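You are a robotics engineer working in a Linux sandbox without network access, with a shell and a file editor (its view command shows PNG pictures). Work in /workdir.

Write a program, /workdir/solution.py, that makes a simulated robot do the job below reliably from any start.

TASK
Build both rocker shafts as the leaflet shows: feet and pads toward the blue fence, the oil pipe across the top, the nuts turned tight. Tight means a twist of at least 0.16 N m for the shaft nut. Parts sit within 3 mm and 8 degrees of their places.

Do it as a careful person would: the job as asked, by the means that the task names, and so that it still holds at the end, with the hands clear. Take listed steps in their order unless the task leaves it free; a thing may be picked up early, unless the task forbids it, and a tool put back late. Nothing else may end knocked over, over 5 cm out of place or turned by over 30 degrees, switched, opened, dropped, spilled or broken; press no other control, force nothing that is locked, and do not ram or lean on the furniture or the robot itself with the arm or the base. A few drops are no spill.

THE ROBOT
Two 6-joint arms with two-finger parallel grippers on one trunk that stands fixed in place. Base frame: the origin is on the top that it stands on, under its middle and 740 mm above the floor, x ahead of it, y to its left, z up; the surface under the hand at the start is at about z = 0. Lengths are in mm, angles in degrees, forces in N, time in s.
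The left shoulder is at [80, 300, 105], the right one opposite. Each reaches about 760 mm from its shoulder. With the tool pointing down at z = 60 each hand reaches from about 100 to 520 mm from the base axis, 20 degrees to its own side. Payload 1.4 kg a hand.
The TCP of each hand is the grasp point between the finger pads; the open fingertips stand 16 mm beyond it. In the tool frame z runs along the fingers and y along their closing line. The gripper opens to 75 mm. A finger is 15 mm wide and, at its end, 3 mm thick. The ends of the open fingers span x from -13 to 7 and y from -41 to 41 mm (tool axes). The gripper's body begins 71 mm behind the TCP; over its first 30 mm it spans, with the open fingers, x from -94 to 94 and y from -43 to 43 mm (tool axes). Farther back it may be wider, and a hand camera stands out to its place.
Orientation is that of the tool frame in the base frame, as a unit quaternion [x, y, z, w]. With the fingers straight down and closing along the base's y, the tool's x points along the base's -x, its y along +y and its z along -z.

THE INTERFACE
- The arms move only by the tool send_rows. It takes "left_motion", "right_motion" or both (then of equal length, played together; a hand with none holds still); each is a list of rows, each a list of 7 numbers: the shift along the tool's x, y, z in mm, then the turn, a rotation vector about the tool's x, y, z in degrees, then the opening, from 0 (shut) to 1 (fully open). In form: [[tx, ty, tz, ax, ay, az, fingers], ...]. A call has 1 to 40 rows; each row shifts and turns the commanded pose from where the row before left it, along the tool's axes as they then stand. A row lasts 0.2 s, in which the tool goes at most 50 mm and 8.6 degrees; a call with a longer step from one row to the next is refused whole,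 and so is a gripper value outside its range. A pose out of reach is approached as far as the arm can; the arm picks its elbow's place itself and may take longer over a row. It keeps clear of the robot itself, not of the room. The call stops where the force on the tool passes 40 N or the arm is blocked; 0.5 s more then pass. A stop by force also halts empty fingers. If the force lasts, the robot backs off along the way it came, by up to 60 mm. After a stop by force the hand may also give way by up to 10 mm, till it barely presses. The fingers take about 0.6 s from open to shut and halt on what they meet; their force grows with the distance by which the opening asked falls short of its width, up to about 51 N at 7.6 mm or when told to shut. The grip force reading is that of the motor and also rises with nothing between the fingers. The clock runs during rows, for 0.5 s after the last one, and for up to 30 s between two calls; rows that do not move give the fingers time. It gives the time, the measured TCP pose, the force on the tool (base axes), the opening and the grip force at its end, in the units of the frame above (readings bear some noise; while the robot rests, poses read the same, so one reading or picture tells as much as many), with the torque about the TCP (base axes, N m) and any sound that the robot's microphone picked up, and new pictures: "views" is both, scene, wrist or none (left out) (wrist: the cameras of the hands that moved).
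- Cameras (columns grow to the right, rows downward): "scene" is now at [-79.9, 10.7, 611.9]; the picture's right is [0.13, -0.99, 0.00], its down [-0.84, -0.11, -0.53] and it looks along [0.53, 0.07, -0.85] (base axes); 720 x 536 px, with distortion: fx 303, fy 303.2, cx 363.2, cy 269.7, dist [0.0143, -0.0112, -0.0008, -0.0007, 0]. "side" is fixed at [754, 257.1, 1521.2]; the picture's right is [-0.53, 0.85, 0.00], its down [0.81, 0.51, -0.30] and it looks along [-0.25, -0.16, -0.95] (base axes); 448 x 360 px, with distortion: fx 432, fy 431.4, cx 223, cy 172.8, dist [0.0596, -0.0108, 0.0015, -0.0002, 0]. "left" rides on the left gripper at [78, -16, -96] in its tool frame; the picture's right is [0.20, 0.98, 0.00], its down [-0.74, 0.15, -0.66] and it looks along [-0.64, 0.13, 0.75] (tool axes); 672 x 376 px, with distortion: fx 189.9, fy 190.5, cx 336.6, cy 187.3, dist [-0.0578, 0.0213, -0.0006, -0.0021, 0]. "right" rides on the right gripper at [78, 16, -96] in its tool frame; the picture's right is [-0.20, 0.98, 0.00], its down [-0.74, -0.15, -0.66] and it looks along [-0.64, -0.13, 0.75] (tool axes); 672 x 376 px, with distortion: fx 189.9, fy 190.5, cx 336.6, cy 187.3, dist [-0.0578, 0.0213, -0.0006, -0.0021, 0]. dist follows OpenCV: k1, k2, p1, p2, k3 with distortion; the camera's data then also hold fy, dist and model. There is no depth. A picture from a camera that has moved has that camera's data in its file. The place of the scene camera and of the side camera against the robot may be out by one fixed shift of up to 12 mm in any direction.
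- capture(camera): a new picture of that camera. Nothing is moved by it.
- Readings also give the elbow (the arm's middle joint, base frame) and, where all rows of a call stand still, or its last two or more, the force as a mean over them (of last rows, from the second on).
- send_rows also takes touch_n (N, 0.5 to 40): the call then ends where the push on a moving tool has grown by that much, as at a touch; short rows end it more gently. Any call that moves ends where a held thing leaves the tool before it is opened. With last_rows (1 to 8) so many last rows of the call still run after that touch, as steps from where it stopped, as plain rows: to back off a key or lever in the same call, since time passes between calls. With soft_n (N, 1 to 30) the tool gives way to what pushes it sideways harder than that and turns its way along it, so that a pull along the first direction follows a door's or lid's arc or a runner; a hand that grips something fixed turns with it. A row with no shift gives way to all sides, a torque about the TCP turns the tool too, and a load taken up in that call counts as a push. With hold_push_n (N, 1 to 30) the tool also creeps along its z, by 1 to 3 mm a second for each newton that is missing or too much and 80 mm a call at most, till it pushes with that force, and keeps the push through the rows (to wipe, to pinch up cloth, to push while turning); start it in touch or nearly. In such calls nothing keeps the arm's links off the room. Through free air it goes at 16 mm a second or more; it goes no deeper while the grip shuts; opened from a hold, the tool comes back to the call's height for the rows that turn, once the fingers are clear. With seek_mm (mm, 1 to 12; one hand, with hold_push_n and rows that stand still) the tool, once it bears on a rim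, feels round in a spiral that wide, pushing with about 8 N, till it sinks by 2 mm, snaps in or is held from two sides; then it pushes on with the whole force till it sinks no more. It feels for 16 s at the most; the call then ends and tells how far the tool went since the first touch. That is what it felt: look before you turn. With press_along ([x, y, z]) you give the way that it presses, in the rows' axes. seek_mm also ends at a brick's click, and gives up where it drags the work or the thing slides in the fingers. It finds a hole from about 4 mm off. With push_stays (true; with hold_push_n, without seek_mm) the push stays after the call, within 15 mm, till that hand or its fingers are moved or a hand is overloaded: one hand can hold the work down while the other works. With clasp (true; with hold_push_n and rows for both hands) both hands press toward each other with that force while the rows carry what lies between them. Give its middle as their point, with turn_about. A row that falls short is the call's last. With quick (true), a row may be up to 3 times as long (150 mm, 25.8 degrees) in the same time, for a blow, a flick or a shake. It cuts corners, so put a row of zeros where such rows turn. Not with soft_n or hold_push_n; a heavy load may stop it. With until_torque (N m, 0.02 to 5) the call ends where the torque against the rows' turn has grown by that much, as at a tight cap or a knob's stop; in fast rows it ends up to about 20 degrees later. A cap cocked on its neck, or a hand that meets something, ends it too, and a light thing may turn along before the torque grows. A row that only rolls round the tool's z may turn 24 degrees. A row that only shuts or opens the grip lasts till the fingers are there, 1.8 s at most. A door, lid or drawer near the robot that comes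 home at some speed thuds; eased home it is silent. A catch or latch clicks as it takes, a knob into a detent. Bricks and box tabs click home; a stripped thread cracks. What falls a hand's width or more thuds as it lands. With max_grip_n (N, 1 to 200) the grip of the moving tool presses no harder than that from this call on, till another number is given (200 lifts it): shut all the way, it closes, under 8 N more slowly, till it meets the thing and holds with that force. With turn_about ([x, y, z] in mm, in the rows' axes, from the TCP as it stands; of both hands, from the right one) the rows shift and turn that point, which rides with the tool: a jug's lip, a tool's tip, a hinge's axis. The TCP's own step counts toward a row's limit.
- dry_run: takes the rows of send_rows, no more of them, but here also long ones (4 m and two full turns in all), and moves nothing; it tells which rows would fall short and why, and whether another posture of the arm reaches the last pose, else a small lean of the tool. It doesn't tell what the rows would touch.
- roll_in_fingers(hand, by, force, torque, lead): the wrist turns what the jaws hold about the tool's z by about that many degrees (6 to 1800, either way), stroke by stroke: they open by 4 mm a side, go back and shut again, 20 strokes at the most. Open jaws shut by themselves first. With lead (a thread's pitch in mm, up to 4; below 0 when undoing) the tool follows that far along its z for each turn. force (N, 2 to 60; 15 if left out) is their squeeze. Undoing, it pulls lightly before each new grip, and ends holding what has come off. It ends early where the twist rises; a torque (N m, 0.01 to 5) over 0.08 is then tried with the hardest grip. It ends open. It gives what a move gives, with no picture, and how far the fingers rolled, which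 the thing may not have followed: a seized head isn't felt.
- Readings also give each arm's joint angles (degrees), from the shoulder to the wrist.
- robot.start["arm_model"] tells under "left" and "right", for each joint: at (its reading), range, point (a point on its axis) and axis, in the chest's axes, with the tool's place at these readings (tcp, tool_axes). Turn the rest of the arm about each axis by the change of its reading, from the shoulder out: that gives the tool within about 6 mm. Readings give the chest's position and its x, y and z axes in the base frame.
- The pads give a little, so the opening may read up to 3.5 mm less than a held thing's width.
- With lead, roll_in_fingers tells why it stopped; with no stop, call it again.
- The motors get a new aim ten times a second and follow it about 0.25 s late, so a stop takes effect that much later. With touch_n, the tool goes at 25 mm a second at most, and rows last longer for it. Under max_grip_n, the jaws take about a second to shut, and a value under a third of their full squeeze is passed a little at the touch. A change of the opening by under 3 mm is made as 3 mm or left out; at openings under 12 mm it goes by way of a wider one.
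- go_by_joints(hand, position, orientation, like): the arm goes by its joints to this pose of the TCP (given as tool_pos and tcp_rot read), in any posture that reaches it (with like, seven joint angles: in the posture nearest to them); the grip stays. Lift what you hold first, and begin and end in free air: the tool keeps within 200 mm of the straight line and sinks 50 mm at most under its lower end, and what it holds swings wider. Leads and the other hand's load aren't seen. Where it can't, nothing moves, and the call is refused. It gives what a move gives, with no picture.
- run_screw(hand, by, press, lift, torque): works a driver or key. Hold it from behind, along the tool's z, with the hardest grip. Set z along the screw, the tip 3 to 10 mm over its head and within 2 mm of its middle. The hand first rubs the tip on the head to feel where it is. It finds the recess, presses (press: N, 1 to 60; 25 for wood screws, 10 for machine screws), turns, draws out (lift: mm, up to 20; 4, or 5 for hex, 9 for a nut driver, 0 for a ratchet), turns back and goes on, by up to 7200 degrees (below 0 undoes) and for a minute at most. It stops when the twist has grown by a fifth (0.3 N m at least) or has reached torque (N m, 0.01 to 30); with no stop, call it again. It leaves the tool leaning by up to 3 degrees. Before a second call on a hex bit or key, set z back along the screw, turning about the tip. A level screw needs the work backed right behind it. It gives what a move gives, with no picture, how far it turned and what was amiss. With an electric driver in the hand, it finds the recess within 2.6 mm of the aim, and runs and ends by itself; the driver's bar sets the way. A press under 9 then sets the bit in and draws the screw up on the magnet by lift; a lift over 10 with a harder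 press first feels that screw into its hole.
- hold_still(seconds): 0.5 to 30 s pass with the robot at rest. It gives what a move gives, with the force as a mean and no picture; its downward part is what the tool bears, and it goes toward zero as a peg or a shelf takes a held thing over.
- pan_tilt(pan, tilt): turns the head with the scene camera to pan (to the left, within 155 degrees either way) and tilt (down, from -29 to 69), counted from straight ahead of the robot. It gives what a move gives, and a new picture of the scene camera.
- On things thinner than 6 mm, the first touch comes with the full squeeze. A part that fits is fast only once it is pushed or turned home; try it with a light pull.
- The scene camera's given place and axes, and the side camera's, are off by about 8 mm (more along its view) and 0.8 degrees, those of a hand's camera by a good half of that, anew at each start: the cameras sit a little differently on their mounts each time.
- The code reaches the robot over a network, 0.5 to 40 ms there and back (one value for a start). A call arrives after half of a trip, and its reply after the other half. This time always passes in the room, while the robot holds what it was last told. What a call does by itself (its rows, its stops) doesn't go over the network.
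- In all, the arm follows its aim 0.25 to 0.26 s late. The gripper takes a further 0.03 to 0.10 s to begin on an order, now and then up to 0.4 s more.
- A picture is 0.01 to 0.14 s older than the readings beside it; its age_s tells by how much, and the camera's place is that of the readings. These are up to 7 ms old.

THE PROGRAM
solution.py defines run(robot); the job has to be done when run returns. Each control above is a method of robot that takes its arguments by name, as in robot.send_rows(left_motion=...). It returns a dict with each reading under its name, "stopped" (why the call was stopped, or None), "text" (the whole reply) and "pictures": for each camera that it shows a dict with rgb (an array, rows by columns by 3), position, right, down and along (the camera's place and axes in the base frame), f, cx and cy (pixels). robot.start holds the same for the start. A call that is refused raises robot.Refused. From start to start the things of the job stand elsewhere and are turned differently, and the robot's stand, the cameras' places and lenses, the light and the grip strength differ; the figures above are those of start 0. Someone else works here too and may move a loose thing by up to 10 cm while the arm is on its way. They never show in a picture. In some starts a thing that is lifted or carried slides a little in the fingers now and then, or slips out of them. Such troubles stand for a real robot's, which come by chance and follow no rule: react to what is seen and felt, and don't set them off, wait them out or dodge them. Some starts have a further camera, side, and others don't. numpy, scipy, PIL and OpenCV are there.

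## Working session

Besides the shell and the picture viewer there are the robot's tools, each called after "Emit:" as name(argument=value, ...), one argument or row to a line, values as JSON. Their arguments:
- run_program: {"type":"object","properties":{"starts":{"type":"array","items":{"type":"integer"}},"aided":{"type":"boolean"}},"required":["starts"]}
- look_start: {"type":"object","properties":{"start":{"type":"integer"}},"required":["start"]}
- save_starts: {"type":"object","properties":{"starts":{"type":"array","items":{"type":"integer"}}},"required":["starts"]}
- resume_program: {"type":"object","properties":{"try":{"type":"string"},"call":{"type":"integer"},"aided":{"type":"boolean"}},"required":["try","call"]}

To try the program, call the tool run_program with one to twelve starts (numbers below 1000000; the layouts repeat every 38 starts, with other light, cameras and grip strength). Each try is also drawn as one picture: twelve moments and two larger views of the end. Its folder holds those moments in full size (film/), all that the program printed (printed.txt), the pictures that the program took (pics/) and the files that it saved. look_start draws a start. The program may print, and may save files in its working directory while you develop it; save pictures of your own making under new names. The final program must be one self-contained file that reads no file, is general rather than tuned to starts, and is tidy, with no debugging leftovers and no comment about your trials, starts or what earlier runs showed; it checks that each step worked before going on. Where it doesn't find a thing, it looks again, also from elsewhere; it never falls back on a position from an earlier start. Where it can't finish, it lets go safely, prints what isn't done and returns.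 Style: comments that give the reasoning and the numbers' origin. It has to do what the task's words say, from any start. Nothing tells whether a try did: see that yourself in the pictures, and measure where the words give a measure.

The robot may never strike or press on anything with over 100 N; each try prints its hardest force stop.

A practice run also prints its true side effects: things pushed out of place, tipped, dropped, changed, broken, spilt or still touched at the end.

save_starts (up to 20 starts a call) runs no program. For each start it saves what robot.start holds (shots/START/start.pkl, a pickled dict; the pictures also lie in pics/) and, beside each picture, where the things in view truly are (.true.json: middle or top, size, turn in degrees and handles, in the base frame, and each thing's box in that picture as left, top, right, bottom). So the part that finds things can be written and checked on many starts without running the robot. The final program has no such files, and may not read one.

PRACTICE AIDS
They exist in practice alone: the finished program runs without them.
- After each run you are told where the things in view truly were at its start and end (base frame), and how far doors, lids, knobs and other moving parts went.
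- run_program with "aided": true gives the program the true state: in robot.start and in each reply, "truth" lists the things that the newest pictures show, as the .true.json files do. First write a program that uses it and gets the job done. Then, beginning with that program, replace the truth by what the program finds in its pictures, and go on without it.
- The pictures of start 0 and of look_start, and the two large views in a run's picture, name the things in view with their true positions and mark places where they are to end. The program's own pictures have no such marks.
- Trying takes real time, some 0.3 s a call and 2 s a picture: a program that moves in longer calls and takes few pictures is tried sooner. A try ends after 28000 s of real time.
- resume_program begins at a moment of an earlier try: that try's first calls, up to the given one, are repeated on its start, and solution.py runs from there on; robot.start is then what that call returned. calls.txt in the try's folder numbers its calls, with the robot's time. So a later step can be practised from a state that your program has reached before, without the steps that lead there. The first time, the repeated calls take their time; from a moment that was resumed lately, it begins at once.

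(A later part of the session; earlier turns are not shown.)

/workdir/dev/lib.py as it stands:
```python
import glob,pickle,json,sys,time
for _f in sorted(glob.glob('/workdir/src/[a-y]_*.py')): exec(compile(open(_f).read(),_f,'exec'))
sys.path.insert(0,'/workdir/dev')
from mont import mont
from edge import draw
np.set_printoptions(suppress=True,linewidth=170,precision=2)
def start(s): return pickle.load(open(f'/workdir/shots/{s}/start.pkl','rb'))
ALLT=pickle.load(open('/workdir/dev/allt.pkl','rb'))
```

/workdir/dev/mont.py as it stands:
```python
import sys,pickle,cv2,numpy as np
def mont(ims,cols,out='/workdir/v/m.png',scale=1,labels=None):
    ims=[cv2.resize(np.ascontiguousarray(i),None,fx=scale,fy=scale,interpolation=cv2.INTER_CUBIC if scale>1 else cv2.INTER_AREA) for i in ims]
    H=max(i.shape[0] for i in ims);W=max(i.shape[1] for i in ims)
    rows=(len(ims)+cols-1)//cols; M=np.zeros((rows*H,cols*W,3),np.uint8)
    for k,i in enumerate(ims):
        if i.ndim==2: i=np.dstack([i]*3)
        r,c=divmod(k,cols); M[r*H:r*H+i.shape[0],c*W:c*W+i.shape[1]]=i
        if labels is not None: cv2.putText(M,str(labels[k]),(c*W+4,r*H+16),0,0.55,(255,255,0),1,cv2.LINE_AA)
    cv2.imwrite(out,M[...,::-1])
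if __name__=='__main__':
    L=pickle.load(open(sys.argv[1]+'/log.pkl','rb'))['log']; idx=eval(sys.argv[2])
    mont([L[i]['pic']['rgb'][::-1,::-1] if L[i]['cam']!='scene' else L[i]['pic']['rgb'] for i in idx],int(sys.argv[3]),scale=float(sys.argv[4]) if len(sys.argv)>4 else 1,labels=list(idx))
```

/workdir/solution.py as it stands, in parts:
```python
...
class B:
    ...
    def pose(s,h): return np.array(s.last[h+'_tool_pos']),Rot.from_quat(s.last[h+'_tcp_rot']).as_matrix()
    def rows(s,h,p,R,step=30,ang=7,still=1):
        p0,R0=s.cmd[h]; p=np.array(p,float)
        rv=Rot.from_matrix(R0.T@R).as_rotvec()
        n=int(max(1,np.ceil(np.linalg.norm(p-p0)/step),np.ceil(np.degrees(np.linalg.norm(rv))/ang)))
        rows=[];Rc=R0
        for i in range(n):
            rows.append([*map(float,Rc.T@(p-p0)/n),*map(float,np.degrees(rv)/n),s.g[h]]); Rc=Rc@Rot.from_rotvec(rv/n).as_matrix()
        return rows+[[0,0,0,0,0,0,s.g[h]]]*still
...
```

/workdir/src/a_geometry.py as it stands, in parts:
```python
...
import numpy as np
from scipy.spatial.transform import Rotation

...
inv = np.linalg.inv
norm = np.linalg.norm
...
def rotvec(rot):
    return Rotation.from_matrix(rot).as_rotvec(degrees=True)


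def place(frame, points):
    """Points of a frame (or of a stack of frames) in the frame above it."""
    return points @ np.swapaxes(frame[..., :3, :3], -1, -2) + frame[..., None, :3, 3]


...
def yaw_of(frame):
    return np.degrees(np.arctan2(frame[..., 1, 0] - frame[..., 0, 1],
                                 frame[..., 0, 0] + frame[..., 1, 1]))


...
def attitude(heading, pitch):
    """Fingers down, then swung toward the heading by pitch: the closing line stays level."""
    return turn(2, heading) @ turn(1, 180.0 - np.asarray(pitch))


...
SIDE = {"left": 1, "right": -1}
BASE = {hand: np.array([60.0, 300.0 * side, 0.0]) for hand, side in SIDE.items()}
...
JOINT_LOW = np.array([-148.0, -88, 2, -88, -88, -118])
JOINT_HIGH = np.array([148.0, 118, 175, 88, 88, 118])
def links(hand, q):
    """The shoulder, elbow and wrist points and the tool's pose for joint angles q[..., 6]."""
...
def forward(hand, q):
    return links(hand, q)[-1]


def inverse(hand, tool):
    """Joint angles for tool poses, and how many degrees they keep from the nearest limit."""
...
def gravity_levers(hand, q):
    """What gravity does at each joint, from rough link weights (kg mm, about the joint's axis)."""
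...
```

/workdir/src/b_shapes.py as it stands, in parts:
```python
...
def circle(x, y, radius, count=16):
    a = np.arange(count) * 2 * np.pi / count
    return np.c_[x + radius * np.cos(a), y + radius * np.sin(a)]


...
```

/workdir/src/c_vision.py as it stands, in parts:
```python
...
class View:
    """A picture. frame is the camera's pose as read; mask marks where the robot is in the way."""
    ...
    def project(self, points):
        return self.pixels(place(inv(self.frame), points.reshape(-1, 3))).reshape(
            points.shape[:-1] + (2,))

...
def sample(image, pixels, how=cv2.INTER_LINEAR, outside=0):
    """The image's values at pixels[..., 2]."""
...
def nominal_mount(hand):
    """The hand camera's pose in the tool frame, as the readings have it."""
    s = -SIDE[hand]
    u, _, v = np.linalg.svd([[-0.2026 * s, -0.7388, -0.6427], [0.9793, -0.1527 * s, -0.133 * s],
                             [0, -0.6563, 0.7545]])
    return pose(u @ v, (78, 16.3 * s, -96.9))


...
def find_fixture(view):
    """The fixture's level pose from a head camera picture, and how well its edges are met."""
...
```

View /workdir/v/m.png

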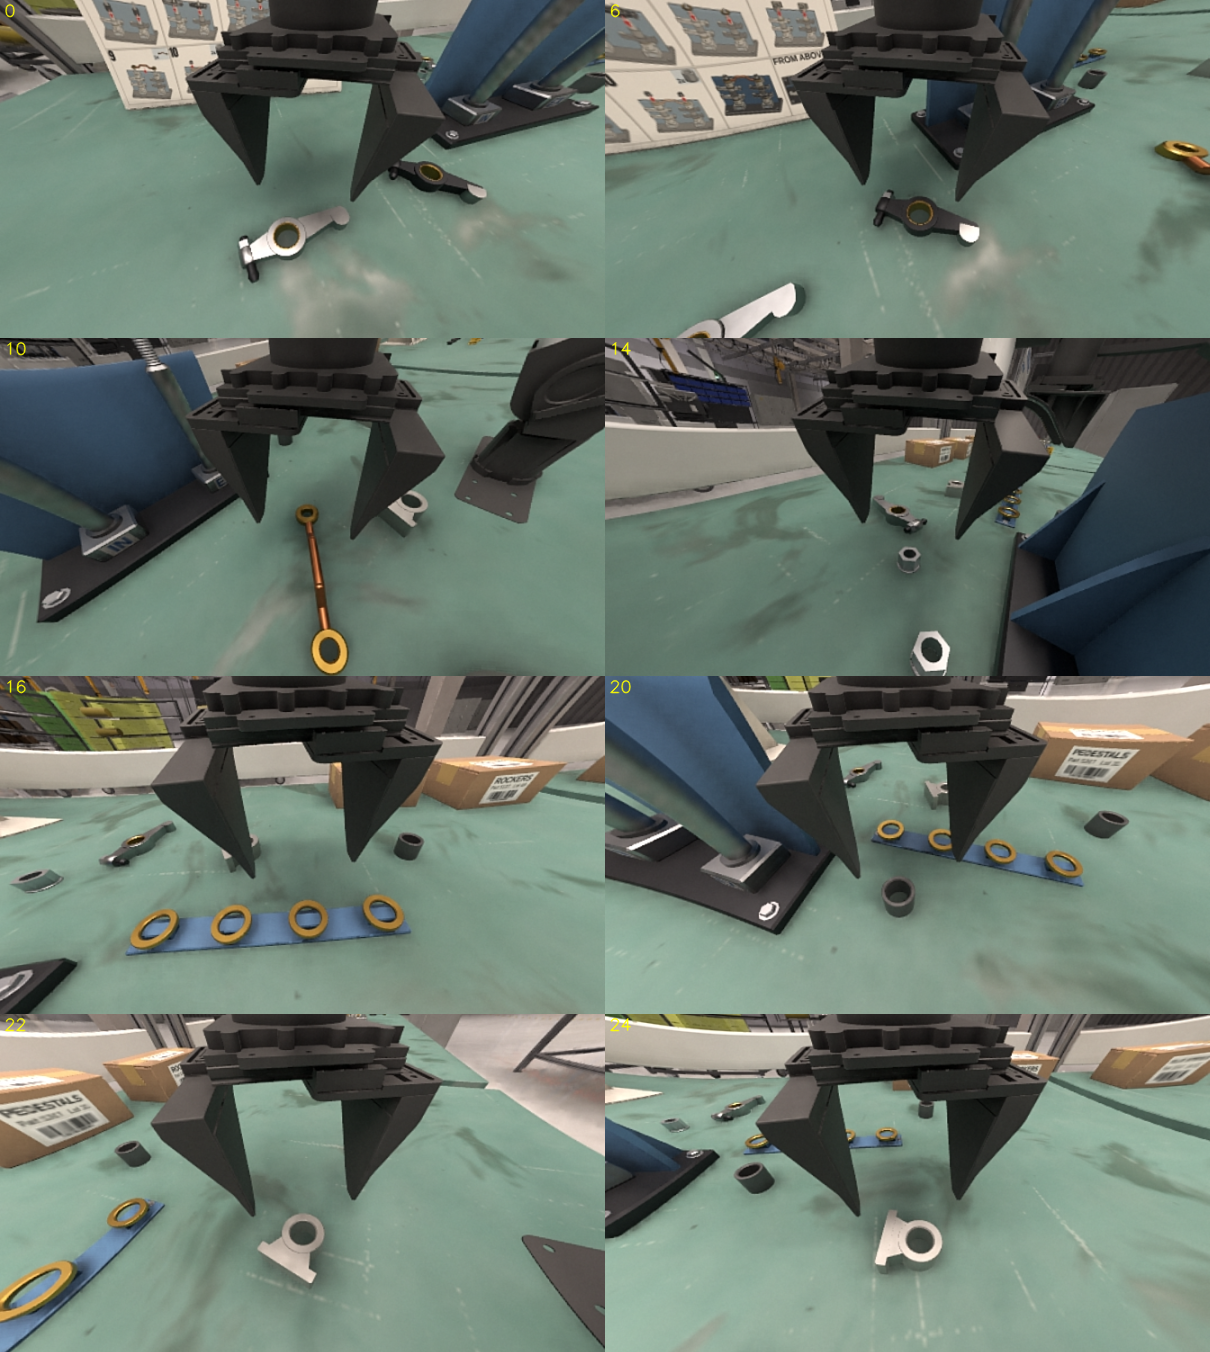

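```bash
cd /workdir; cat > dev/t1.py <<'E'
from lib import *
FX=pickle.load(open('dev/fixtures.pkl','rb'))
print(type(FX), FX[0] if 0 in FX else None)
def ortho(v,F,x0,x1,y0,y1,s,z=0):
    X,Y=np.meshgrid(np.arange(x0,x1,s),np.arange(y1,y0,-s))
    P=place(F,np.c_[X.ravel(),Y.ravel(),z+0*X.ravel()]); return sample(v.rgb,v.project(P)).reshape(X.shape+(3,))
ims=[];L=[1,2,3,5,8,11,14,17,21,23,29,33]
for s in L:
    st=start(s); v=View(st['pictures']['scene']); F,sup=find_fixture(v)
    im=np.ascontiguousarray(ortho(v,F,-750,850,-450,650,3.4))
    for g in range(-700,900,100):
        for h in range(-400,700,100): cv2.circle(im,(int((g+750)/3.4),int((650-h)/3.4)),1,(255,0,0),-1)
    ims.append(im)
mont(ims,3,labels=L)
E
python3 dev/t1.py
```

```text
<class 'dict'> [[  0.01   1.     0.   350.23]
 [ -1.     0.01   0.    48.76]
 [  0.     0.     1.     0.  ]
 [  0.     0.     0.     1.  ]]
```

View /workdir/v/m.png

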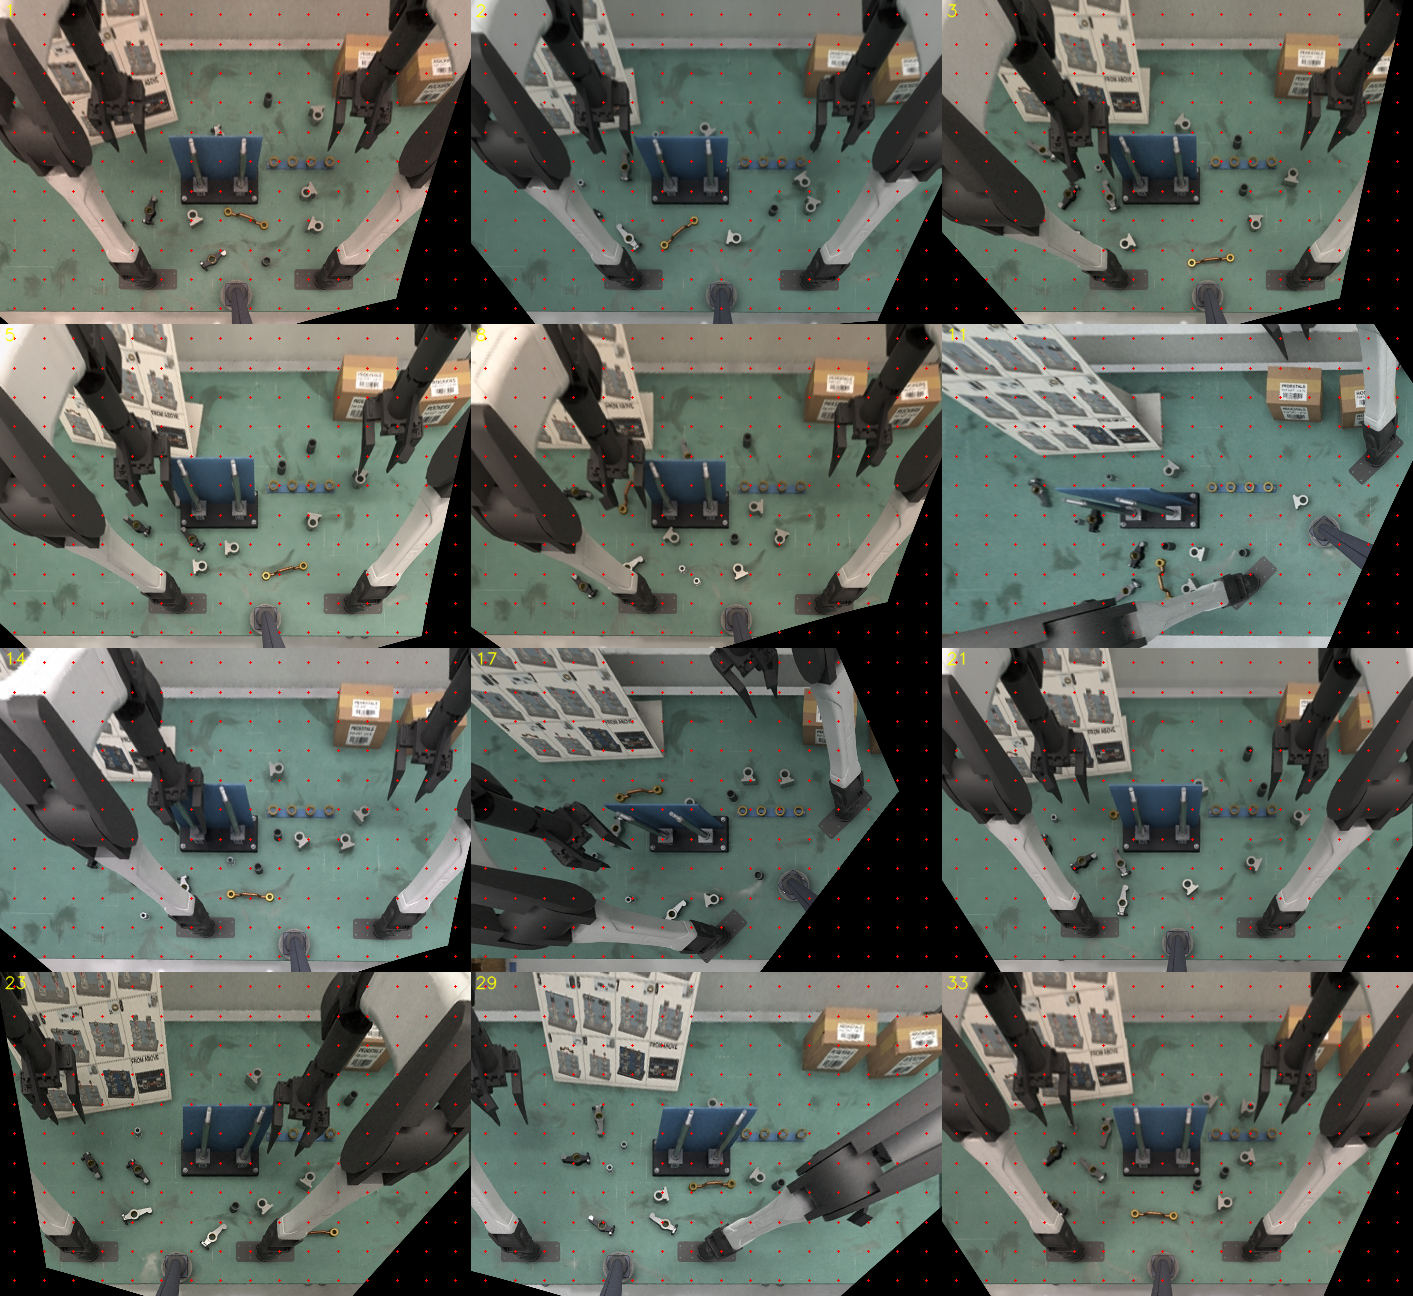

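```bash
cd /workdir
cat > dev/mk2.sh <<'E'
#!/bin/bash
cat /workdir/src/[a-y]_*.py "$@" > /workdir/solution.py
E
chmod +x dev/mk2.sh
cat > dev/e3.py <<'E'

import pickle,time
np.set_printoptions(suppress=True,linewidth=170,precision=2)
def run(robot):
    log=[]; rng=np.random.default_rng(1)
    def rd(r,h): return pose(Rotation.from_quat(r[h+'_tcp_rot']).as_matrix(),r[h+'_tool_pos'])
    for h in ('left','right'):
        s=SIDE[h]
        cmd=pose(attitude(0,30),(330,330*s,260))
        r=robot.go_by_joints(hand=h,position=list(cmd[:3,3]),orientation=list(Rotation.from_matrix(cmd[:3,:3]).as_quat()))
        if h=='left':
            print(r['text']); d=robot.dry_run(left_motion=[[0,0,0,0,0,0,1]]); print(d.keys()); print(d['text'])
            d=robot.dry_run(left_motion=[[0,0,900,0,0,0,1]]); print(d['text'])
        def goq(q,still=0,tag=''):
            nonlocal cmd,r
            q0=inverse(h,cmd)[0]; n=int(max(1,np.abs(q-q0).max()/4+1)); rows=[]
            for T in forward(h,q0+(q-q0)*np.arange(1,n+1)[:,None]/n):
                D=inv(cmd)@T; rows.append([*D[:3,3],*rotvec(D[:3,:3]),1.0]); cmd=T
            rows+=[[0,0,0,0,0,0,1.0]]*still
            t=time.time(); r=robot.send_rows(**{h+'_motion':[list(map(float,x)) for x in rows]})
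            log.append(dict(h=h,tag=tag,qc=q.copy(),q=inverse(h,rd(r,h))[0],qr=r[h+'_joint angles'],F=r[h+'_wrist_force'],T=r[h+'_wrist_torque'],clock=r['clock'],real=time.time()-t,n=len(rows),stop=r['stopped']))
        for P in (pose(attitude(0,30),(330,330*s,260)),pose(attitude(60*s,20),(200,480*s,60)),pose(attitude(90*s,45),(60,850*s,150))):
            q=inverse(h,P)[0]
            if P[1,3]*s>800: goq(inverse(h,pose(attitude(90*s,35),(60,560*s,200)))[0])
            goq(q,1,'far')
            for step in [0.3]*10+[-0.3]*20+[1.0,1.0,1.0,1.0,1.0,1.0,-3,-3,3]:
                q=q+step*np.array([1,-1,1,1,1,1]); goq(q,0,'step')
            for k in range(3): goq(q,4,'rest')
    pickle.dump(log,open('log.pkl','wb'))
E
dev/mk2.sh dev/e3.py
```

```text
(no output)
```

Emit:
run_program(
  starts=[29,0],
)

```text
start 29: the program ran to its end; ended at 227 s after 264 calls; force stops 0; side effects: none; picture: runs/008_start29/film.png
truly, at the start (base frame, mm): shaft pedestal middle [241.0, -139.0, 11.0], turned -166.0 degrees; thrust washer middle [450.0, -427.0, 14.0], turned -90.0 degrees; inlet rocker middle [153.0, -149.0, 8.0], turned -118.0 degrees; spacer sleeve middle [281.0, -536.0, 12.0], turned 162.0 degrees; inlet rocker middle [500.0, 65.0, 8.0], turned 8.0 degrees; thrust washer middle [450.0, -489.0, 14.0], turned -90.0 degrees; shaft pedestal middle [542.0, -316.0, 11.0], turned 142.0 degrees; shaft pedestal middle [304.0, -463.0, 11.0], turned -36.0 degrees; thrust washer middle [450.0, -551.0, 14.0], turned -90.0 degrees; exhaust rocker middle [147.0, 58.0, 8.0], turned -117.0 degrees; spacer sleeve middle [239.0, -583.0, 12.0], turned -87.0 degrees; exhaust rocker middle [370.0, 143.0, 8.0], turned -86.0 degrees; thrust washer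 middle [450.0, -613.0, 14.0], turned -90.0 degrees; shaft pedestal middle [490.0, -201.0, 11.0], turned 118.0 degrees; oil pipe middle [283.0, -316.0, 12.0], turned -86.0 degrees; shaft nut middle [415.0, -18.0, 8.0], turned -132.0 degrees
truly, at the end (base frame, mm): shaft pedestal middle [241.0, -139.0, 11.0], turned -166.0 degrees; thrust washer middle [450.0, -427.0, 14.0], turned -90.0 degrees; inlet rocker middle [153.0, -149.0, 8.0], turned -118.0 degrees; spacer sleeve middle [281.0, -536.0, 12.0], turned 162.0 degrees; inlet rocker middle [500.0, 65.0, 8.0], turned 8.0 degrees; thrust washer middle [450.0, -489.0, 14.0], turned -90.0 degrees; shaft pedestal middle [542.0, -316.0, 11.0], turned 142.0 degrees; shaft pedestal middle [304.0, -463.0, 11.0], turned -36.0 degrees; thrust washer middle [450.0, -551.0, 14.0], turned -90.0 degrees; exhaust rocker middle [147.0, 58.0, 8.0], turned -117.0 degrees; spacer sleeve middle [239.0, -583.0, 12.0], turned -87.0 degrees; exhaust rocker middle [370.0, 143.0, 8.0], turned -86.0 degrees; thrust washer middle [450.0, -613.0, 14.0], turned -90.0 degrees; shaft pedestal middle [490.0, -201.0, 11.0], turned 118.0 degrees; oil pipe middle [283.0, -316.0, 12.0], turned -86.0 degrees; shaft nut middle [415.0, -18.0, 8.0], turned -132.0 degrees
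clock: 1.2
left_tool_pos: [325.9, 329.1, 268.9]
left_tcp_rot: [-0.007, 0.964, 0.004, 0.267]
left_wrist_force: [-1.6, -1.8, 3.2]
left_wrist_torque: [-0.01, 0.06, 0.06]
left_finger_gap: 75.0
left_grip_force: 0.1
left_joint angles: [-7.2, -11.3, 0.0, 83.0, 77.5, 87.0, -5.5]
left_elbow: [28.1, 296.2, 363.9]
right_tool_pos: [160.1, -538.3, 128.4]
right_tcp_rot: [0.003, 1.0, -0.004, 0.001]
right_wrist_force: [0.2, 0.2, -0.4]
right_wrist_torque: [0.02, -0.03, 0.02]
right_finger_gap: 75.0
right_grip_force: 0.0
right_joint angles: [-58.8, 1.0, 0.0, 102.8, 75.8, 90.1, -58.5]
right_elbow: [73.0, -321.2, 368.9]
chest position: [0.1, -0.0, 105.0]
chest axes: [[1.0, 0.0001, 0.0], [-0.0001, 1.0, 0.0], [0.0, 0.0, 1.0]]
head pan, tilt: [-16.1, 56.1]
dict_keys(['stopped', 'text', 'every row is in reach', 'pictures'])
every row is in reach
left hand would fall short: row 1 (row 1: the arm is stretched; short by 260.0 mm and 0.0 degrees; no clear posture reaches the last pose from here)

start 0: the program ran to its end; ended at 222 s after 264 calls; force stops 0; side effects: none; picture: runs/008_start0/film.png
truly, at the start (base frame, mm): shaft pedestal middle [134.0, -130.0, 11.0], turned -16.0 degrees; thrust washer middle [450.0, -127.0, 14.0], turned -90.0 degrees; inlet rocker middle [592.0, -18.0, 8.0], turned 168.0 degrees; spacer sleeve middle [536.0, -386.0, 12.0], turned -102.0 degrees; inlet rocker middle [264.0, 412.0, 8.0], turned 99.0 degrees; thrust washer middle [450.0, -189.0, 14.0], turned -90.0 degrees; shaft pedestal middle [183.0, -224.0, 11.0], turned -79.0 degrees; shaft pedestal middle [553.0, -175.0, 11.0], turned 27.0 degrees; thrust washer middle [450.0, -251.0, 14.0], turned -90.0 degrees; exhaust rocker middle [99.0, 154.0, 8.0], turned 36.0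 degrees; spacer sleeve middle [372.0, -162.0, 12.0], turned 86.0 degrees; exhaust rocker middle [279.0, 248.0, 8.0], turned 47.0 degrees; thrust washer middle [450.0, -313.0, 14.0], turned -90.0 degrees; shaft pedestal middle [282.0, -332.0, 11.0], turned -14.0 degrees; oil pipe middle [170.0, -12.0, 12.0], turned 139.0 degrees; shaft nut middle [523.0, 48.0, 8.0], turned -61.0 degrees
truly, at the end (base frame, mm): shaft pedestal middle [134.0, -130.0, 11.0], turned -16.0 degrees; thrust washer middle [450.0, -127.0, 14.0], turned -90.0 degrees; inlet rocker middle [592.0, -18.0, 8.0], turned 168.0 degrees; spacer sleeve middle [536.0, -386.0, 12.0], turned -102.0 degrees; inlet rocker middle [264.0, 412.0, 8.0], turned 99.0 degrees; thrust washer middle [450.0, -189.0, 14.0], turned -90.0 degrees; shaft pedestal middle [183.0, -224.0, 11.0], turned -79.0 degrees; shaft pedestal middle [553.0, -175.0, 11.0], turned 27.0 degrees; thrust washer middle [450.0, -251.0, 14.0], turned -90.0 degrees; exhaust rocker middle [99.0, 154.0, 8.0], turned 36.0 degrees; spacer sleeve middle [372.0, -162.0, 12.0], turned 86.0 degrees; exhaust rocker middle [279.0, 248.0, 8.0], turned 47.0 degrees; thrust washer middle [450.0, -313.0, 14.0], turned -90.0 degrees; shaft pedestal middle [282.0, -332.0, 11.0], turned -14.0 degrees; oil pipe middle [170.0, -12.0, 12.0], turned 139.0 degrees; shaft nut middle [523.0, 48.0, 8.0], turned -61.0 degrees
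clock: 1.2
left_tool_pos: [326.3, 328.8, 269.7]
left_tcp_rot: [-0.008, 0.963, 0.006, 0.269]
left_wrist_force: [-0.5, -1.3, 3.1]
left_wrist_torque: [0.01, 0.06, 0.03]
left_finger_gap: 74.9
left_grip_force: 0.0
left_joint angles: [-7.0, -11.4, 0.0, 83.0, 77.3, 87.3, -5.3]
left_elbow: [27.9, 296.0, 364.1]
right_tool_pos: [397.5, -294.2, 125.1]
right_tcp_rot: [0.003, 1.0, 0.004, -0.005]
right_wrist_force: [-0.1, -0.1, 0.5]
right_wrist_torque: [-0.04, -0.01, -0.02]
right_finger_gap: 74.9
right_grip_force: 0.0
right_joint angles: [0.6, 25.3, 0.0, 73.6, 81.7, 89.5, 0.9]
right_elbow: [192.8, -298.8, 344.2]
chest position: [0.0, -0.0, 105.0]
chest axes: [[1.0, 0.0001, 0.0], [-0.0001, 1.0, 0.0], [0.0, 0.0, 1.0]]
head pan, tilt: [7.6, 58.0]
dict_keys(['stopped', 'text', 'every row is in reach', 'pictures'])
every row is in reach
left hand would fall short: row 1 (row 1: the arm is stretched; short by 260.0 mm and 0.0 degrees; no clear posture reaches the last pose from here)
```

```bash
cd /workdir; cat > dev/t2.py <<'E'
from lib import *
import matplotlib
E
python3 -c "import matplotlib; print(matplotlib.__version__)"; cat > dev/t2.py <<'E'
from lib import *
for s in (29,0):
    L=pickle.load(open(f'runs/008_start{s}/log.pkl','rb'))
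    print('real',np.mean([l['real'] for l in L if l['n']==1]),[(l['n'],round(l['real'],2)) for l in L if l['n']>5][:6])
    if s==0:
        for l in L[44:86]: print(l['tag'][:3],(l['q']-l['qc']).round(2),l['F'],l['T'])
    for k in range(0,len(L)):
        if L[k]['tag']=='far':
            E=np.array([l['q']-l['qc'] for l in L[k:k+43]])*[1,-1,1,1,1,1]
            print(s,L[k]['h'],'band',(E[30]-E[36])/2,'mid',(E[30]+E[36])/2*[1,-1,1,1,1,1],'lev',gravity_levers(L[k]['h'],L[k]['q']).round(0))
E
python3 dev/t2.py
```

```text
real 0.335444416755285 [(14, 1.27), (10, 0.86), (15, 1.12), (14, 1.18), (10, 0.87), (15, 1.27)]
29 left band [0.45 0.61 0.68 1.24 0.85 0.9 ] mid [0.08 0.16 0.11 0.01 0.03 0.18] lev [  0. 334. 495.  62.  -2.  -0.]
29 left band [0.27 0.86 1.15 0.78 0.64 0.78] mid [0.38 0.15 0.05 0.01 0.11 0.16] lev [  0. 297. 529.  38.   1.   0.]
29 left band [0.36 1.52 0.8  1.26 0.72 0.73] mid [-0.01  0.31 -0.13  0.13 -0.07 -0.06] lev [   0. 1028.  591.   88.    0.    0.]
29 right band [0.52 0.75 0.95 0.98 0.73 0.65] mid [-0.19  0.13  0.06 -0.09 -0.21 -0.28] lev [  0. 353. 503.  61.   2.   0.]
29 right band [0.49 0.56 0.91 0.95 0.78 0.63] mid [ 0.21  0.24 -0.08  0.01  0.17  0.12] lev [  0. 294. 530.  39.  -1.  -0.]
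29 right band [0.34 1.39 0.7  1.31 0.64 0.56] mid [ 0.1   0.3   0.08 -0.14  0.01  0.02] lev [   0. 1026.  590.   87.   -0.    0.]
real 0.32726594627412975 [(14, 1.08), (10, 0.75), (15, 1.07), (14, 1.49), (10, 1.23), (15, 1.12)]
ste [-0.5   0.42 -0.72  0.51  0.34  0.58] [3.6, 1.7, 1.6] [-0.02, 0.02, -0.05]
ste [-0.47  0.7  -0.95  0.42  0.11  0.23] [3.7, 1.6, 1.2] [-0.04, 0.01, -0.04]
ste [-0.34  0.58 -1.04  0.14 -0.16  0.04] [2.9, 1.9, 0.3] [0.01, 0.0, 0.02]
ste [-0.32  0.8  -0.95 -0.22 -0.38 -0.21] [3.2, 2.7, 1.6] [0.0, 0.03, 0.02]
ste [-0.29  0.61 -0.88 -0.45 -0.47 -0.48] [3.6, 2.0, 1.8] [0.06, 0.01, 0.05]
ste [-0.38  0.87 -1.14 -0.51 -0.45 -0.72] [3.9, 1.9, 1.3] [0.04, -0.03, 0.08]
ste [-0.65  0.93 -1.08 -0.57 -0.74 -0.84] [3.4, 1.7, 1.3] [0.04, 0.0, 0.1]
ste [-0.77  0.53 -0.91 -0.72 -0.82 -0.9 ] [3.3, 1.7, 1.5] [0.04, -0.05, 0.08]
ste [-0.74  0.7  -1.12 -0.53 -0.83 -0.86] [2.4, 1.4, 1.3] [0.05, -0.01, 0.09]
ste [-0.89  0.47 -0.87 -0.42 -1.01 -0.97] [2.5, 2.5, 1.4] [0.06, -0.06, 0.08]
ste [-0.61  0.19 -0.56 -0.16 -0.72 -0.7 ] [2.0, 0.5, 1.3] [0.09, 0.02, 0.07]
ste [-0.31 -0.1  -0.24  0.12 -0.42 -0.4 ] [1.5, -0.6, 0.2] [0.02, 0.0, 0.01]
ste [-0.05 -0.51  0.14  0.33 -0.06 -0.04] [0.0, -0.6, 0.5] [-0.02, 0.05, 0.0]
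ste [-0.01 -0.45  0.4   0.64  0.03  0.09] [-2.3, -1.1, -1.4] [-0.01, 0.0, -0.04]
ste [ 0.24 -0.74  0.74  0.79  0.37  0.44] [-1.9, -0.6, -1.4] [-0.03, 0.01, -0.06]
ste [ 0.37 -0.77  1.08  0.67  0.67  0.56] [-3.3, -2.1, -0.8] [-0.11, 0.0, -0.08]
ste [ 0.27 -0.64  1.17  0.87  0.55  0.52] [-4.0, -2.6, -1.9] [-0.08, 0.01, -0.1]
ste [ 0.4  -0.3   0.89  0.93  0.59  0.44] [-3.2, -2.5, -1.7] [-0.08, 0.01, -0.07]
ste [ 0.74 -0.59  1.1   1.05  0.88  0.73] [-3.0, -2.0, -2.6] [-0.04, 0.04, -0.05]
ste [ 0.6  -0.45  0.97  0.79  0.92  0.74] [-4.1, -2.3, -1.9] [-0.06, -0.01, -0.04]
ste [ 0.53 -0.51  1.03  0.82  0.7   0.6 ] [-2.6, -0.8, -1.5] [-0.03, 0.04, -0.07]
ste [ 0.71 -0.43  0.92  0.91  0.94  0.79] [-3.7, -2.0, -2.6] [-0.07, 0.01, -0.06]
ste [ 0.52 -0.39  0.89  0.93  0.7   0.65] [-3.2, -2.3, -1.2] [-0.07, 0.01, -0.05]
ste [ 0.21 -0.31  0.89  0.95  0.52  0.43] [-4.3, -2.3, -1.8] [-0.08, 0.03, -0.1]
ste [ 0.45 -0.59  0.95  1.    0.58  0.6 ] [-4.0, -1.6, -1.6] [-0.09, 0.04, -0.07]
ste [ 0.56 -0.63  0.96  0.85  0.75  0.65] [-3.0, -1.2, -1.8] [-0.06, 0.04, -0.09]
ste [ 0.54 -0.63  0.86  1.01  0.9   0.61] [-4.0, -1.1, -2.1] [-0.06, 0.0, -0.07]
ste [ 0.35 -0.37  0.7   1.09  0.6   0.54] [-3.1, -1.9, -2.1] [-0.07, 0.03, -0.09]
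ste [ 0.34 -0.65  1.03  0.9   0.56  0.5 ] [-3.4, -1.9, -1.3] [-0.1, 0.01, -0.11]
ste [ 0.41 -0.8   1.36  0.63  0.65  0.46] [-3.6, -1.6, -2.0] [-0.08, 0.02, -0.09]
ste [-0.3   0.19  0.33 -0.48 -0.36 -0.5 ] [-0.5, -0.8, -0.1] [0.0, 0.0, 0.04]
ste [-0.48  0.73 -0.78 -0.96 -0.73 -0.96] [4.5, 2.0, 1.5] [0.05, -0.01, 0.07]
ste [-0.37  0.72 -0.82 -0.85 -0.61 -0.83] [3.9, 2.3, 1.2] [0.02, -0.02, 0.06]
ste [-0.41  0.39 -0.61 -0.93 -0.73 -0.93] [3.2, 1.6, 1.3] [0.07, -0.05, 0.04]
ste [-0.45  0.81 -1.14 -0.6  -0.76 -0.78] [3.6, 2.1, 0.6] [0.06, -0.02, 0.06]
ste [-0.25  0.82 -0.92 -0.78 -0.7  -0.64] [4.7, 2.5, 0.1] [0.07, 0.0, 0.08]
ste [ 0.65 -0.74  1.38  1.48  1.13  0.96] [-3.4, -1.0, -3.3] [-0.07, 0.04, -0.07]
ste [ 0.64 -0.61  1.11  1.22  1.39  1.26] [-3.3, -0.9, -1.4] [-0.1, 0.03, -0.04]
ste [-0.82  0.92 -1.11 -1.27 -1.21 -1.36] [2.3, 1.8, 1.7] [0.07, -0.06, 0.06]
res [-0.69  0.67 -0.78 -0.63 -0.75 -0.86] [3.1, 2.4, 1.3] [0.09, -0.03, 0.07]
res [-0.68  0.64 -0.73 -0.64 -0.75 -0.86] [3.0, 1.4, 1.0] [0.06, -0.05, 0.09]
res [-0.59  0.76 -0.82 -0.53 -0.66 -0.79] [2.9, 1.2, 0.9] [0.06, 0.02, 0.06]
0 left band [0.61 0.72 0.96 0.96 0.78 0.9 ] mid [-0.22  0.13 -0.08  0.21 -0.25 -0.11] lev [  0. 337. 495.  62.  -2.  -0.]
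0 left band [0.33 0.81 1.14 0.71 0.68 0.55] mid [ 0.08  0.01  0.22 -0.08 -0.03 -0.09] lev [  0. 288. 531.  39.   1.   0.]
0 left band [0.37 1.32 0.61 1.38 0.59 0.92] mid [0.01 0.31 0.01 0.05 0.04 0.05] lev [   0. 1028.  590.   87.    0.    0.]
0 right band [0.65 0.61 0.7  1.12 0.87 1.16] mid [ 0.13  0.16  0.19 -0.1   0.16 -0.  ] lev [  0. 335. 495.  63.   2.   0.]
0 right band [0.6  0.91 1.06 1.01 0.95 1.08] mid [0.28 0.29 0.01 0.02 0.11 0.1 ] lev [  0. 295. 531.  39.  -2.  -0.]
0 right band [0.44 1.31 0.66 1.23 0.72 0.99] mid [ 0.07  0.24  0.25 -0.29  0.04 -0.02] lev [   0. 1027.  590.   87.    0.    0.]Traceback (most recent call last):
  File "<string>", line 1, in <module>
    import matplotlib; print(matplotlib.__version__)
    ^^^^^^^^^^^^^^^^^
ModuleNotFoundError: No module named 'matplotlib'
```

```bash
cd /workdir
cat > src/d_room.py <<'E'


# ----------------------------------------------------------------------------
# The room: what the arms must keep clear of, and ways through it.
# ----------------------------------------------------------------------------
def block(frame, x0, x1, y0, y1, top, radius=0.0):
    """Something that stands on the bench: a rectangle of the frame, widened by radius."""
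    x, y, _ = place(frame, np.array([[(x0 + x1) / 2, (y0 + y1) / 2, 0]]))[0]
    yaw = np.radians(yaw_of(frame))
    return (x, y, np.cos(yaw), np.sin(yaw), (x1 - x0) / 2, (y1 - y0) / 2, radius, top)


def post(x, y, radius, top):
    return (x, y, 1.0, 0.0, 0.0, 0.0, radius, top)


def block_gaps(blocks, balls):
    """The distance from the nearest block for each of balls[..., (x, y, z, radius)]."""
    x, y, z, size = (np.ascontiguousarray(balls[..., k], np.float32) for k in range(4))
    gaps = np.full(x.shape, 99.0, np.float32)
    if not x.size:
        return gaps
    low, high, lowest = [(v - size).min() for v in (x, y)], [(v + size).max() for v in (x, y)], (z - size).min()
    for bx, by, cos, sin, half_x, half_y, radius, top in np.array(blocks, np.float32):
        reach = half_x + half_y + radius + 40
        if lowest > top + 40 or not (low[0] - reach < bx < high[0] + reach
                                     and low[1] - reach < by < high[1] + reach):
            continue
        u = np.abs((x - bx) * cos + (y - by) * sin) - half_x
        v = np.abs((y - by) * cos - (x - bx) * sin) - half_y
        side = np.hypot(np.maximum(u, 0), np.maximum(v, 0)) + np.minimum(np.maximum(u, v), 0) - radius
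        above = z - top
        gaps = np.minimum(gaps, np.hypot(np.maximum(side, 0), np.maximum(above, 0))
                          + np.minimum(np.maximum(side, above), 0) - size)
    return gaps


def finger_balls(gap):
    """Both fingers as small balls (x, y, z, radius) along their edges, in the tool frame."""
    balls = []
    for z in (14.5, 8, 1, -7, -16, -25, -34, -43, -52, -62):
        thick = np.interp(-z, [*-FINGER_Z, 52], [*FINGER_THICK, 28]) - 1.5
        back = np.interp(-z, [*-FINGER_Z, 70], [*FINGER_BACK, -90]) + 1.5
        face = FINGER_FACE - 1
        section = [(face, thick), (back, 1.5 + 0.05 * (16 - z))]
        if z < 5:
            section += [(face, 1.5), ((face + back) / 2, 0.5 * thick + 2)]
        if z < -20:
            section += [(face, thick / 2), (0.75 * face + 0.25 * back, 0.75 * thick + 1),
                        (0.25 * face + 0.75 * back, 0.25 * thick + 3)]
        balls += [(x, side * (gap / 2 + y), z, 1.5) for x, y in section for side in (-1, 1)]
    return np.array(balls)


def body_balls(hand):
    """The gripper's body (x from -94 to 8, y within 43, from z = -71 back), camera and wrist."""
    camera = nominal_mount(hand)[:3, 3]
    balls = [(x, y, -84, 14) for x in (-80, -61, -43, -24, -6) for y in (-30, -10, 10, 30)]
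    balls += [(x, y, -76, 10) for x in (-20, -2) for y in (-56, 56)]
    balls += [(-44.5, 0, z, r) for z, r in ((-122, 48), (-150, 38), (-175, 38))]
    balls += [(*camera, 21)] + [(x, camera[1] * x / 78, -108, 13) for x in (18, 38, 58)]
    return np.array(balls, float)


def carried(frames, balls):
    """Balls of a frame (or of a stack of frames) in the frame above it."""
    at = place(frames, balls[:, :3])
    return np.concatenate([at, np.broadcast_to(balls[:, 3:], at.shape[:-1] + (1,))], -1)


def segment_gaps(a, b, balls):
    """The distances of balls[n, m] from the segments a[n] to b[n]."""
    along, offset = (b - a)[:, None], balls[..., :3] - a[:, None]
    share = np.clip((offset * along).sum(-1) / (along ** 2).sum(-1), 0, 1)
    return norm(offset - share[..., None] * along, axis=-1) - balls[..., 3]


MAST = [post(20, 0, 30, 700), post(20, 0, 52, 12)]


class Room:
    """Blocks on the bench. big(points) tells the level distance from the large things round it."""

    def __init__(self, blocks, big=None):
        self.blocks, self.big = list(blocks), big

    def gaps(self, balls, bench=True):
        gaps = block_gaps(self.blocks, balls)
        if self.big is not None:
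            gaps = np.minimum(gaps, self.big(balls))
        return np.minimum(gaps, balls[..., 2] - balls[..., 3]) if bench else gaps

    def bulk(self, hand, q):
        """How far the gripper's body and the arm keep from the room and from each other."""
        shoulder, elbow, wrist, pivot, tool = links(hand, q)
        body = carried(tool, body_balls(hand))
        arm = [np.c_[a + t * (b - a), np.full(len(a), r)] for a, b, r, shares in (
            (shoulder, elbow, 45, (0.4, 0.7, 1)), (elbow, wrist, 42, (0.25, 0.5, 0.75, 1)),
            (wrist, pivot, 38, (0.5, 1))) for t in shares]
        others = MAST + [post(*BASE[other][:2], 75, 450) for other in SIDE if other != hand]
        every = np.concatenate([body, np.stack(arm, 1)], 1)
        own = np.minimum(block_gaps([post(*BASE[hand][:2], 48, 140)], body),
                         segment_gaps(shoulder, elbow, body) - 36)
        return np.minimum(np.minimum(self.gaps(every), block_gaps(others, every)).min(1), own.min(1))

    def tips(self, tool, balls, bench=True):
        """How far the fingers, or what they hold, keep from the room."""
        balls = carried(tool, balls)
        robot = MAST + [post(*base[:2], 48, 140) for base in BASE.values()]
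        return np.minimum(self.gaps(balls, bench), block_gaps(robot, balls)).min(-1)

    def clearance(self, hand, q, balls):
        return np.minimum(self.bulk(hand, q), self.tips(forward(hand, q), balls))


# Roughly how many mm the fingertips travel for a degree of each joint.
JOINT_TRAVEL = np.array([7.0, 8, 7, 4.5, 3.2, 1.5])


def joint_line(a, b, step):
    steps = int(norm((b - a) * JOINT_TRAVEL) / step) + 1
    return a + (b - a) * np.arange(steps + 1)[:, None] / steps


def find_way(room, hand, start, goal, balls, margin=22.0):
    """Joint postures from start to goal with clear straight joint moves between them, or None.

    Near an end that is itself closer than the margin, the way need only open out from it.
    """
    ends = np.array([start, goal])
    end_gaps = room.clearance(hand, ends, balls)

    def clear(a, b):
        line = joint_line(a, b, 12)
        apart = norm((line[:, None] - ends) * JOINT_TRAVEL, axis=2)
        need = np.minimum((end_gaps - 1 + 0.12 * np.maximum(apart - 15, 0)).min(1), margin)
        return all((room.clearance(hand, line[part], balls) >= need[part]).all()
                   for part in (slice(2, None, 4), slice(None)))

    if clear(start, goal):
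        return [start, goal]
    # Stops on the way: the ends raised and drawn in, and postures scattered round the direct line.
    draw = np.random.default_rng(0)
    stops = [q + (0, -back, back - lift - fold, fold, 0, 0) for q in (start, (start + goal) / 2, goal)
             for back in (0, 12, 28) for lift in (0, 10, 22, 38) for fold in (0, -15)]
    stops += list(start + draw.random((160, 1)) * (goal - start) + (0, -12, -5, -5, 0, 0)
                  + draw.normal(size=(160, 6)) * (22, 20, 20, 18, 15, 25))
    stops = np.clip(stops, JOINT_LOW + (3, 45, 28, 3, 3, 3), JOINT_HIGH - 3)
    stops = stops[(room.clearance(hand, stops, balls) > margin + 4)
                  & (inverse(hand, forward(hand, stops))[1] > 2)
                  & (np.abs(inverse(hand, forward(hand, stops))[0] - stops).max(1) < 1)]
    nodes = np.vstack([ends, stops])
    lengths = norm((nodes[:, None] - nodes) * JOINT_TRAVEL, axis=2) + 40
    lengths[0, 1] = lengths[1, 0] = np.inf
    checked = set()
    for _ in range(400):   # the shortest way so far is checked, and blocked legs are struck out
        total, before = dijkstra(lengths, indices=0, return_predecessors=True)
        if not np.isfinite(total[1]):
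            break
        way = [1]
        while way[-1]:
            way.append(before[way[-1]])
        for leg in zip(way, way[1:]):
            if leg not in checked and not clear(nodes[leg[0]], nodes[leg[1]]):
                lengths[leg] = lengths[leg[::-1]] = np.inf
                break
            checked.add(leg)
        else:
            return list(nodes[way[::-1]])
    return None


def fixture_blocks(fixture):
    """The plate, the fence with the ribs behind it (as steps) and the blocks under the shafts."""
    x0, x1, y0, y1, _, top = FENCE
    return ([block(fixture, *PLATE[:4], 16), block(fixture, x0, x1, y0, y1 + 1, top)]
            + [block(fixture, x0, x1, y0, y, z) for y, z in ((46, 125), (57, 92), (68, 58))]
            + [block(fixture, x + BLOCK[0], x + BLOCK[1], *BLOCK[2:4], SEAT_Z) for x in SHAFT_X])


def shaft_blocks(fixture, x):
    return [block(fixture, x, x, 0, 0, SHOULDER_Z, SHAFT_RADIUS),
            block(fixture, x, x, 0, 0, STUD_TOP, STUD_RADIUS + 1)]
E
sed -i 's/^from scipy.spatial.transform import Rotation/from scipy.sparse.csgraph import dijkstra\nfrom scipy.spatial.transform import Rotation/' src/a_geometry.py
cat > dev/e4.py <<'E'

import pickle,time
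np.set_printoptions(suppress=True,linewidth=170,precision=2)
def run(robot):
    log=[]; rng=np.random.default_rng(1)
    def rd(r,h): return pose(Rotation.from_quat(r[h+'_tcp_rot']).as_matrix(),r[h+'_tool_pos'])
    F,sup=find_fixture(View(robot.start['pictures']['scene']))
    room=Room(fixture_blocks(F)+shaft_blocks(F,-65)+shaft_blocks(F,65)+[post(300,0,900,30),block(F,-700,-80,170,400,300),block(F,380,900,300,500,130)])
    balls=finger_balls(75); r=robot.start
    for h in ('left','right'):
        s=SIDE[h]; cmd=rd(r,h); cmd[2,3]+=8
        r=robot.go_by_joints(hand=h,position=list(cmd[:3,3]),orientation=list(Rotation.from_matrix(cmd[:3,:3]).as_quat()))
        def goq(q):
            nonlocal cmd,r
            t=time.process_time(); way=find_way(room,h,inverse(h,cmd)[0],q,balls,25); t=time.process_time()-t
            if way is None: print('no way',t); return False
            qs=np.vstack([joint_line(a,b,11)[1:] for a,b in zip(way,way[1:])]); Ts=forward(h,qs); rows=[]; i=0
            while i<len(Ts):
                j=i
                while j+1<len(Ts) and j-i<4 and norm(Ts[j+1,:3,3]-cmd[:3,3])<45 and norm(rotvec(cmd[:3,:3].T@Ts[j+1,:3,:3]))<8.3: j+=1
                D=inv(cmd)@Ts[j]; rows.append([*D[:3,3],*rotvec(D[:3,:3]),1.0]); cmd=Ts[j]; i=j+1
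            rows+=[[0,0,0,0,0,0,1.0]]*2
            for i in range(0,len(rows),40):
                r=robot.send_rows(**{h+'_motion':[list(map(float,x)) for x in rows[i:i+40]]})
                if r['stopped']: print('STOP',r['stopped']); raise SystemExit
            if t>1.5: print('plan',len(way),round(t,2),len(rows))
            return way[-1]-way[-2]
        def snap(tag,d):
            p=robot.capture(camera=h)['pictures'][h]
            log.append(dict(h=h,cam=h,tag=tag,pic=p,qc=inverse(h,cmd)[0],read=rd(r,h),dir=d,gap=r[h+'_finger_gap']))
        N=6000
        T=pose(attitude(rng.uniform(-150,150,N),rng.uniform(0,60,N)),np.c_[rng.uniform(120,640,N),rng.uniform(-300,450,N)*s,rng.uniform(65,290,N)])
        q,m=inverse(h,T); T,q=T[m>4],q[m>4]
        C=T@nominal_mount(h); P=place(inv(C)@F,np.array([[x,y,z] for x in(-120,0,110) for y,z in((-40,10),(31,145),(31,10),(0,80))],float))
        u,v=P[...,0]/P[...,2],P[...,1]/P[...,2]
        vis=((P[...,2]>20)&(np.abs(u)<1.7)&(np.abs(v)<0.95)&~((v>-0.05)&(np.abs(u)<0.7))).mean(1)
        ok=(vis>0.65)&(norm(P.mean(1),axis=1)<330)&(place(inv(F),C[:,:3,3])[:,1]<10); T,q=T[ok],q[ok]
        ok=room.clearance(h,q,balls)>32; q=q[ok]; print(h,len(q))
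        pick=[0]
        while len(pick)<22: pick.append(np.min(norm((q[:,None]-q[pick])/q.std(0),axis=2),1).argmax())
        for k in pick:
            d=goq(q[k])
            if d is False: continue
            snap('fix',d)
            if k in pick[:3]:
                for sg in (1,-1):
                    goq(q[k]+sg*2.5); snap('fix',goq(q[k]))
        for tag,T in (('mast',pose(attitude(-125*s,30),(150,130*s,150))),('mast',pose(attitude(-100*s,45),(120,150*s,130))),('base',pose(attitude(-110*s,45),(210,-40*s,150)))):
            qq,m=inverse(h,T)
            if m>1 and room.clearance(h,qq[None],balls)[0]>20 and goq(qq) is not False: snap(tag,0)
        goq(np.array([100*s,0,100,70,0,0.]))
    for pan,tilt in ((0,60),(35,55),(-35,55)):
        rr=robot.pan_tilt(pan=pan,tilt=tilt); log.append(dict(cam='scene',tag='scene',pic=rr['pictures']['scene']))
    pickle.dump(dict(log=log,start=robot.start,F=F),open('log.pkl','wb'))
E
dev/mk2.sh dev/e4.py
```

```text
(no output)
```

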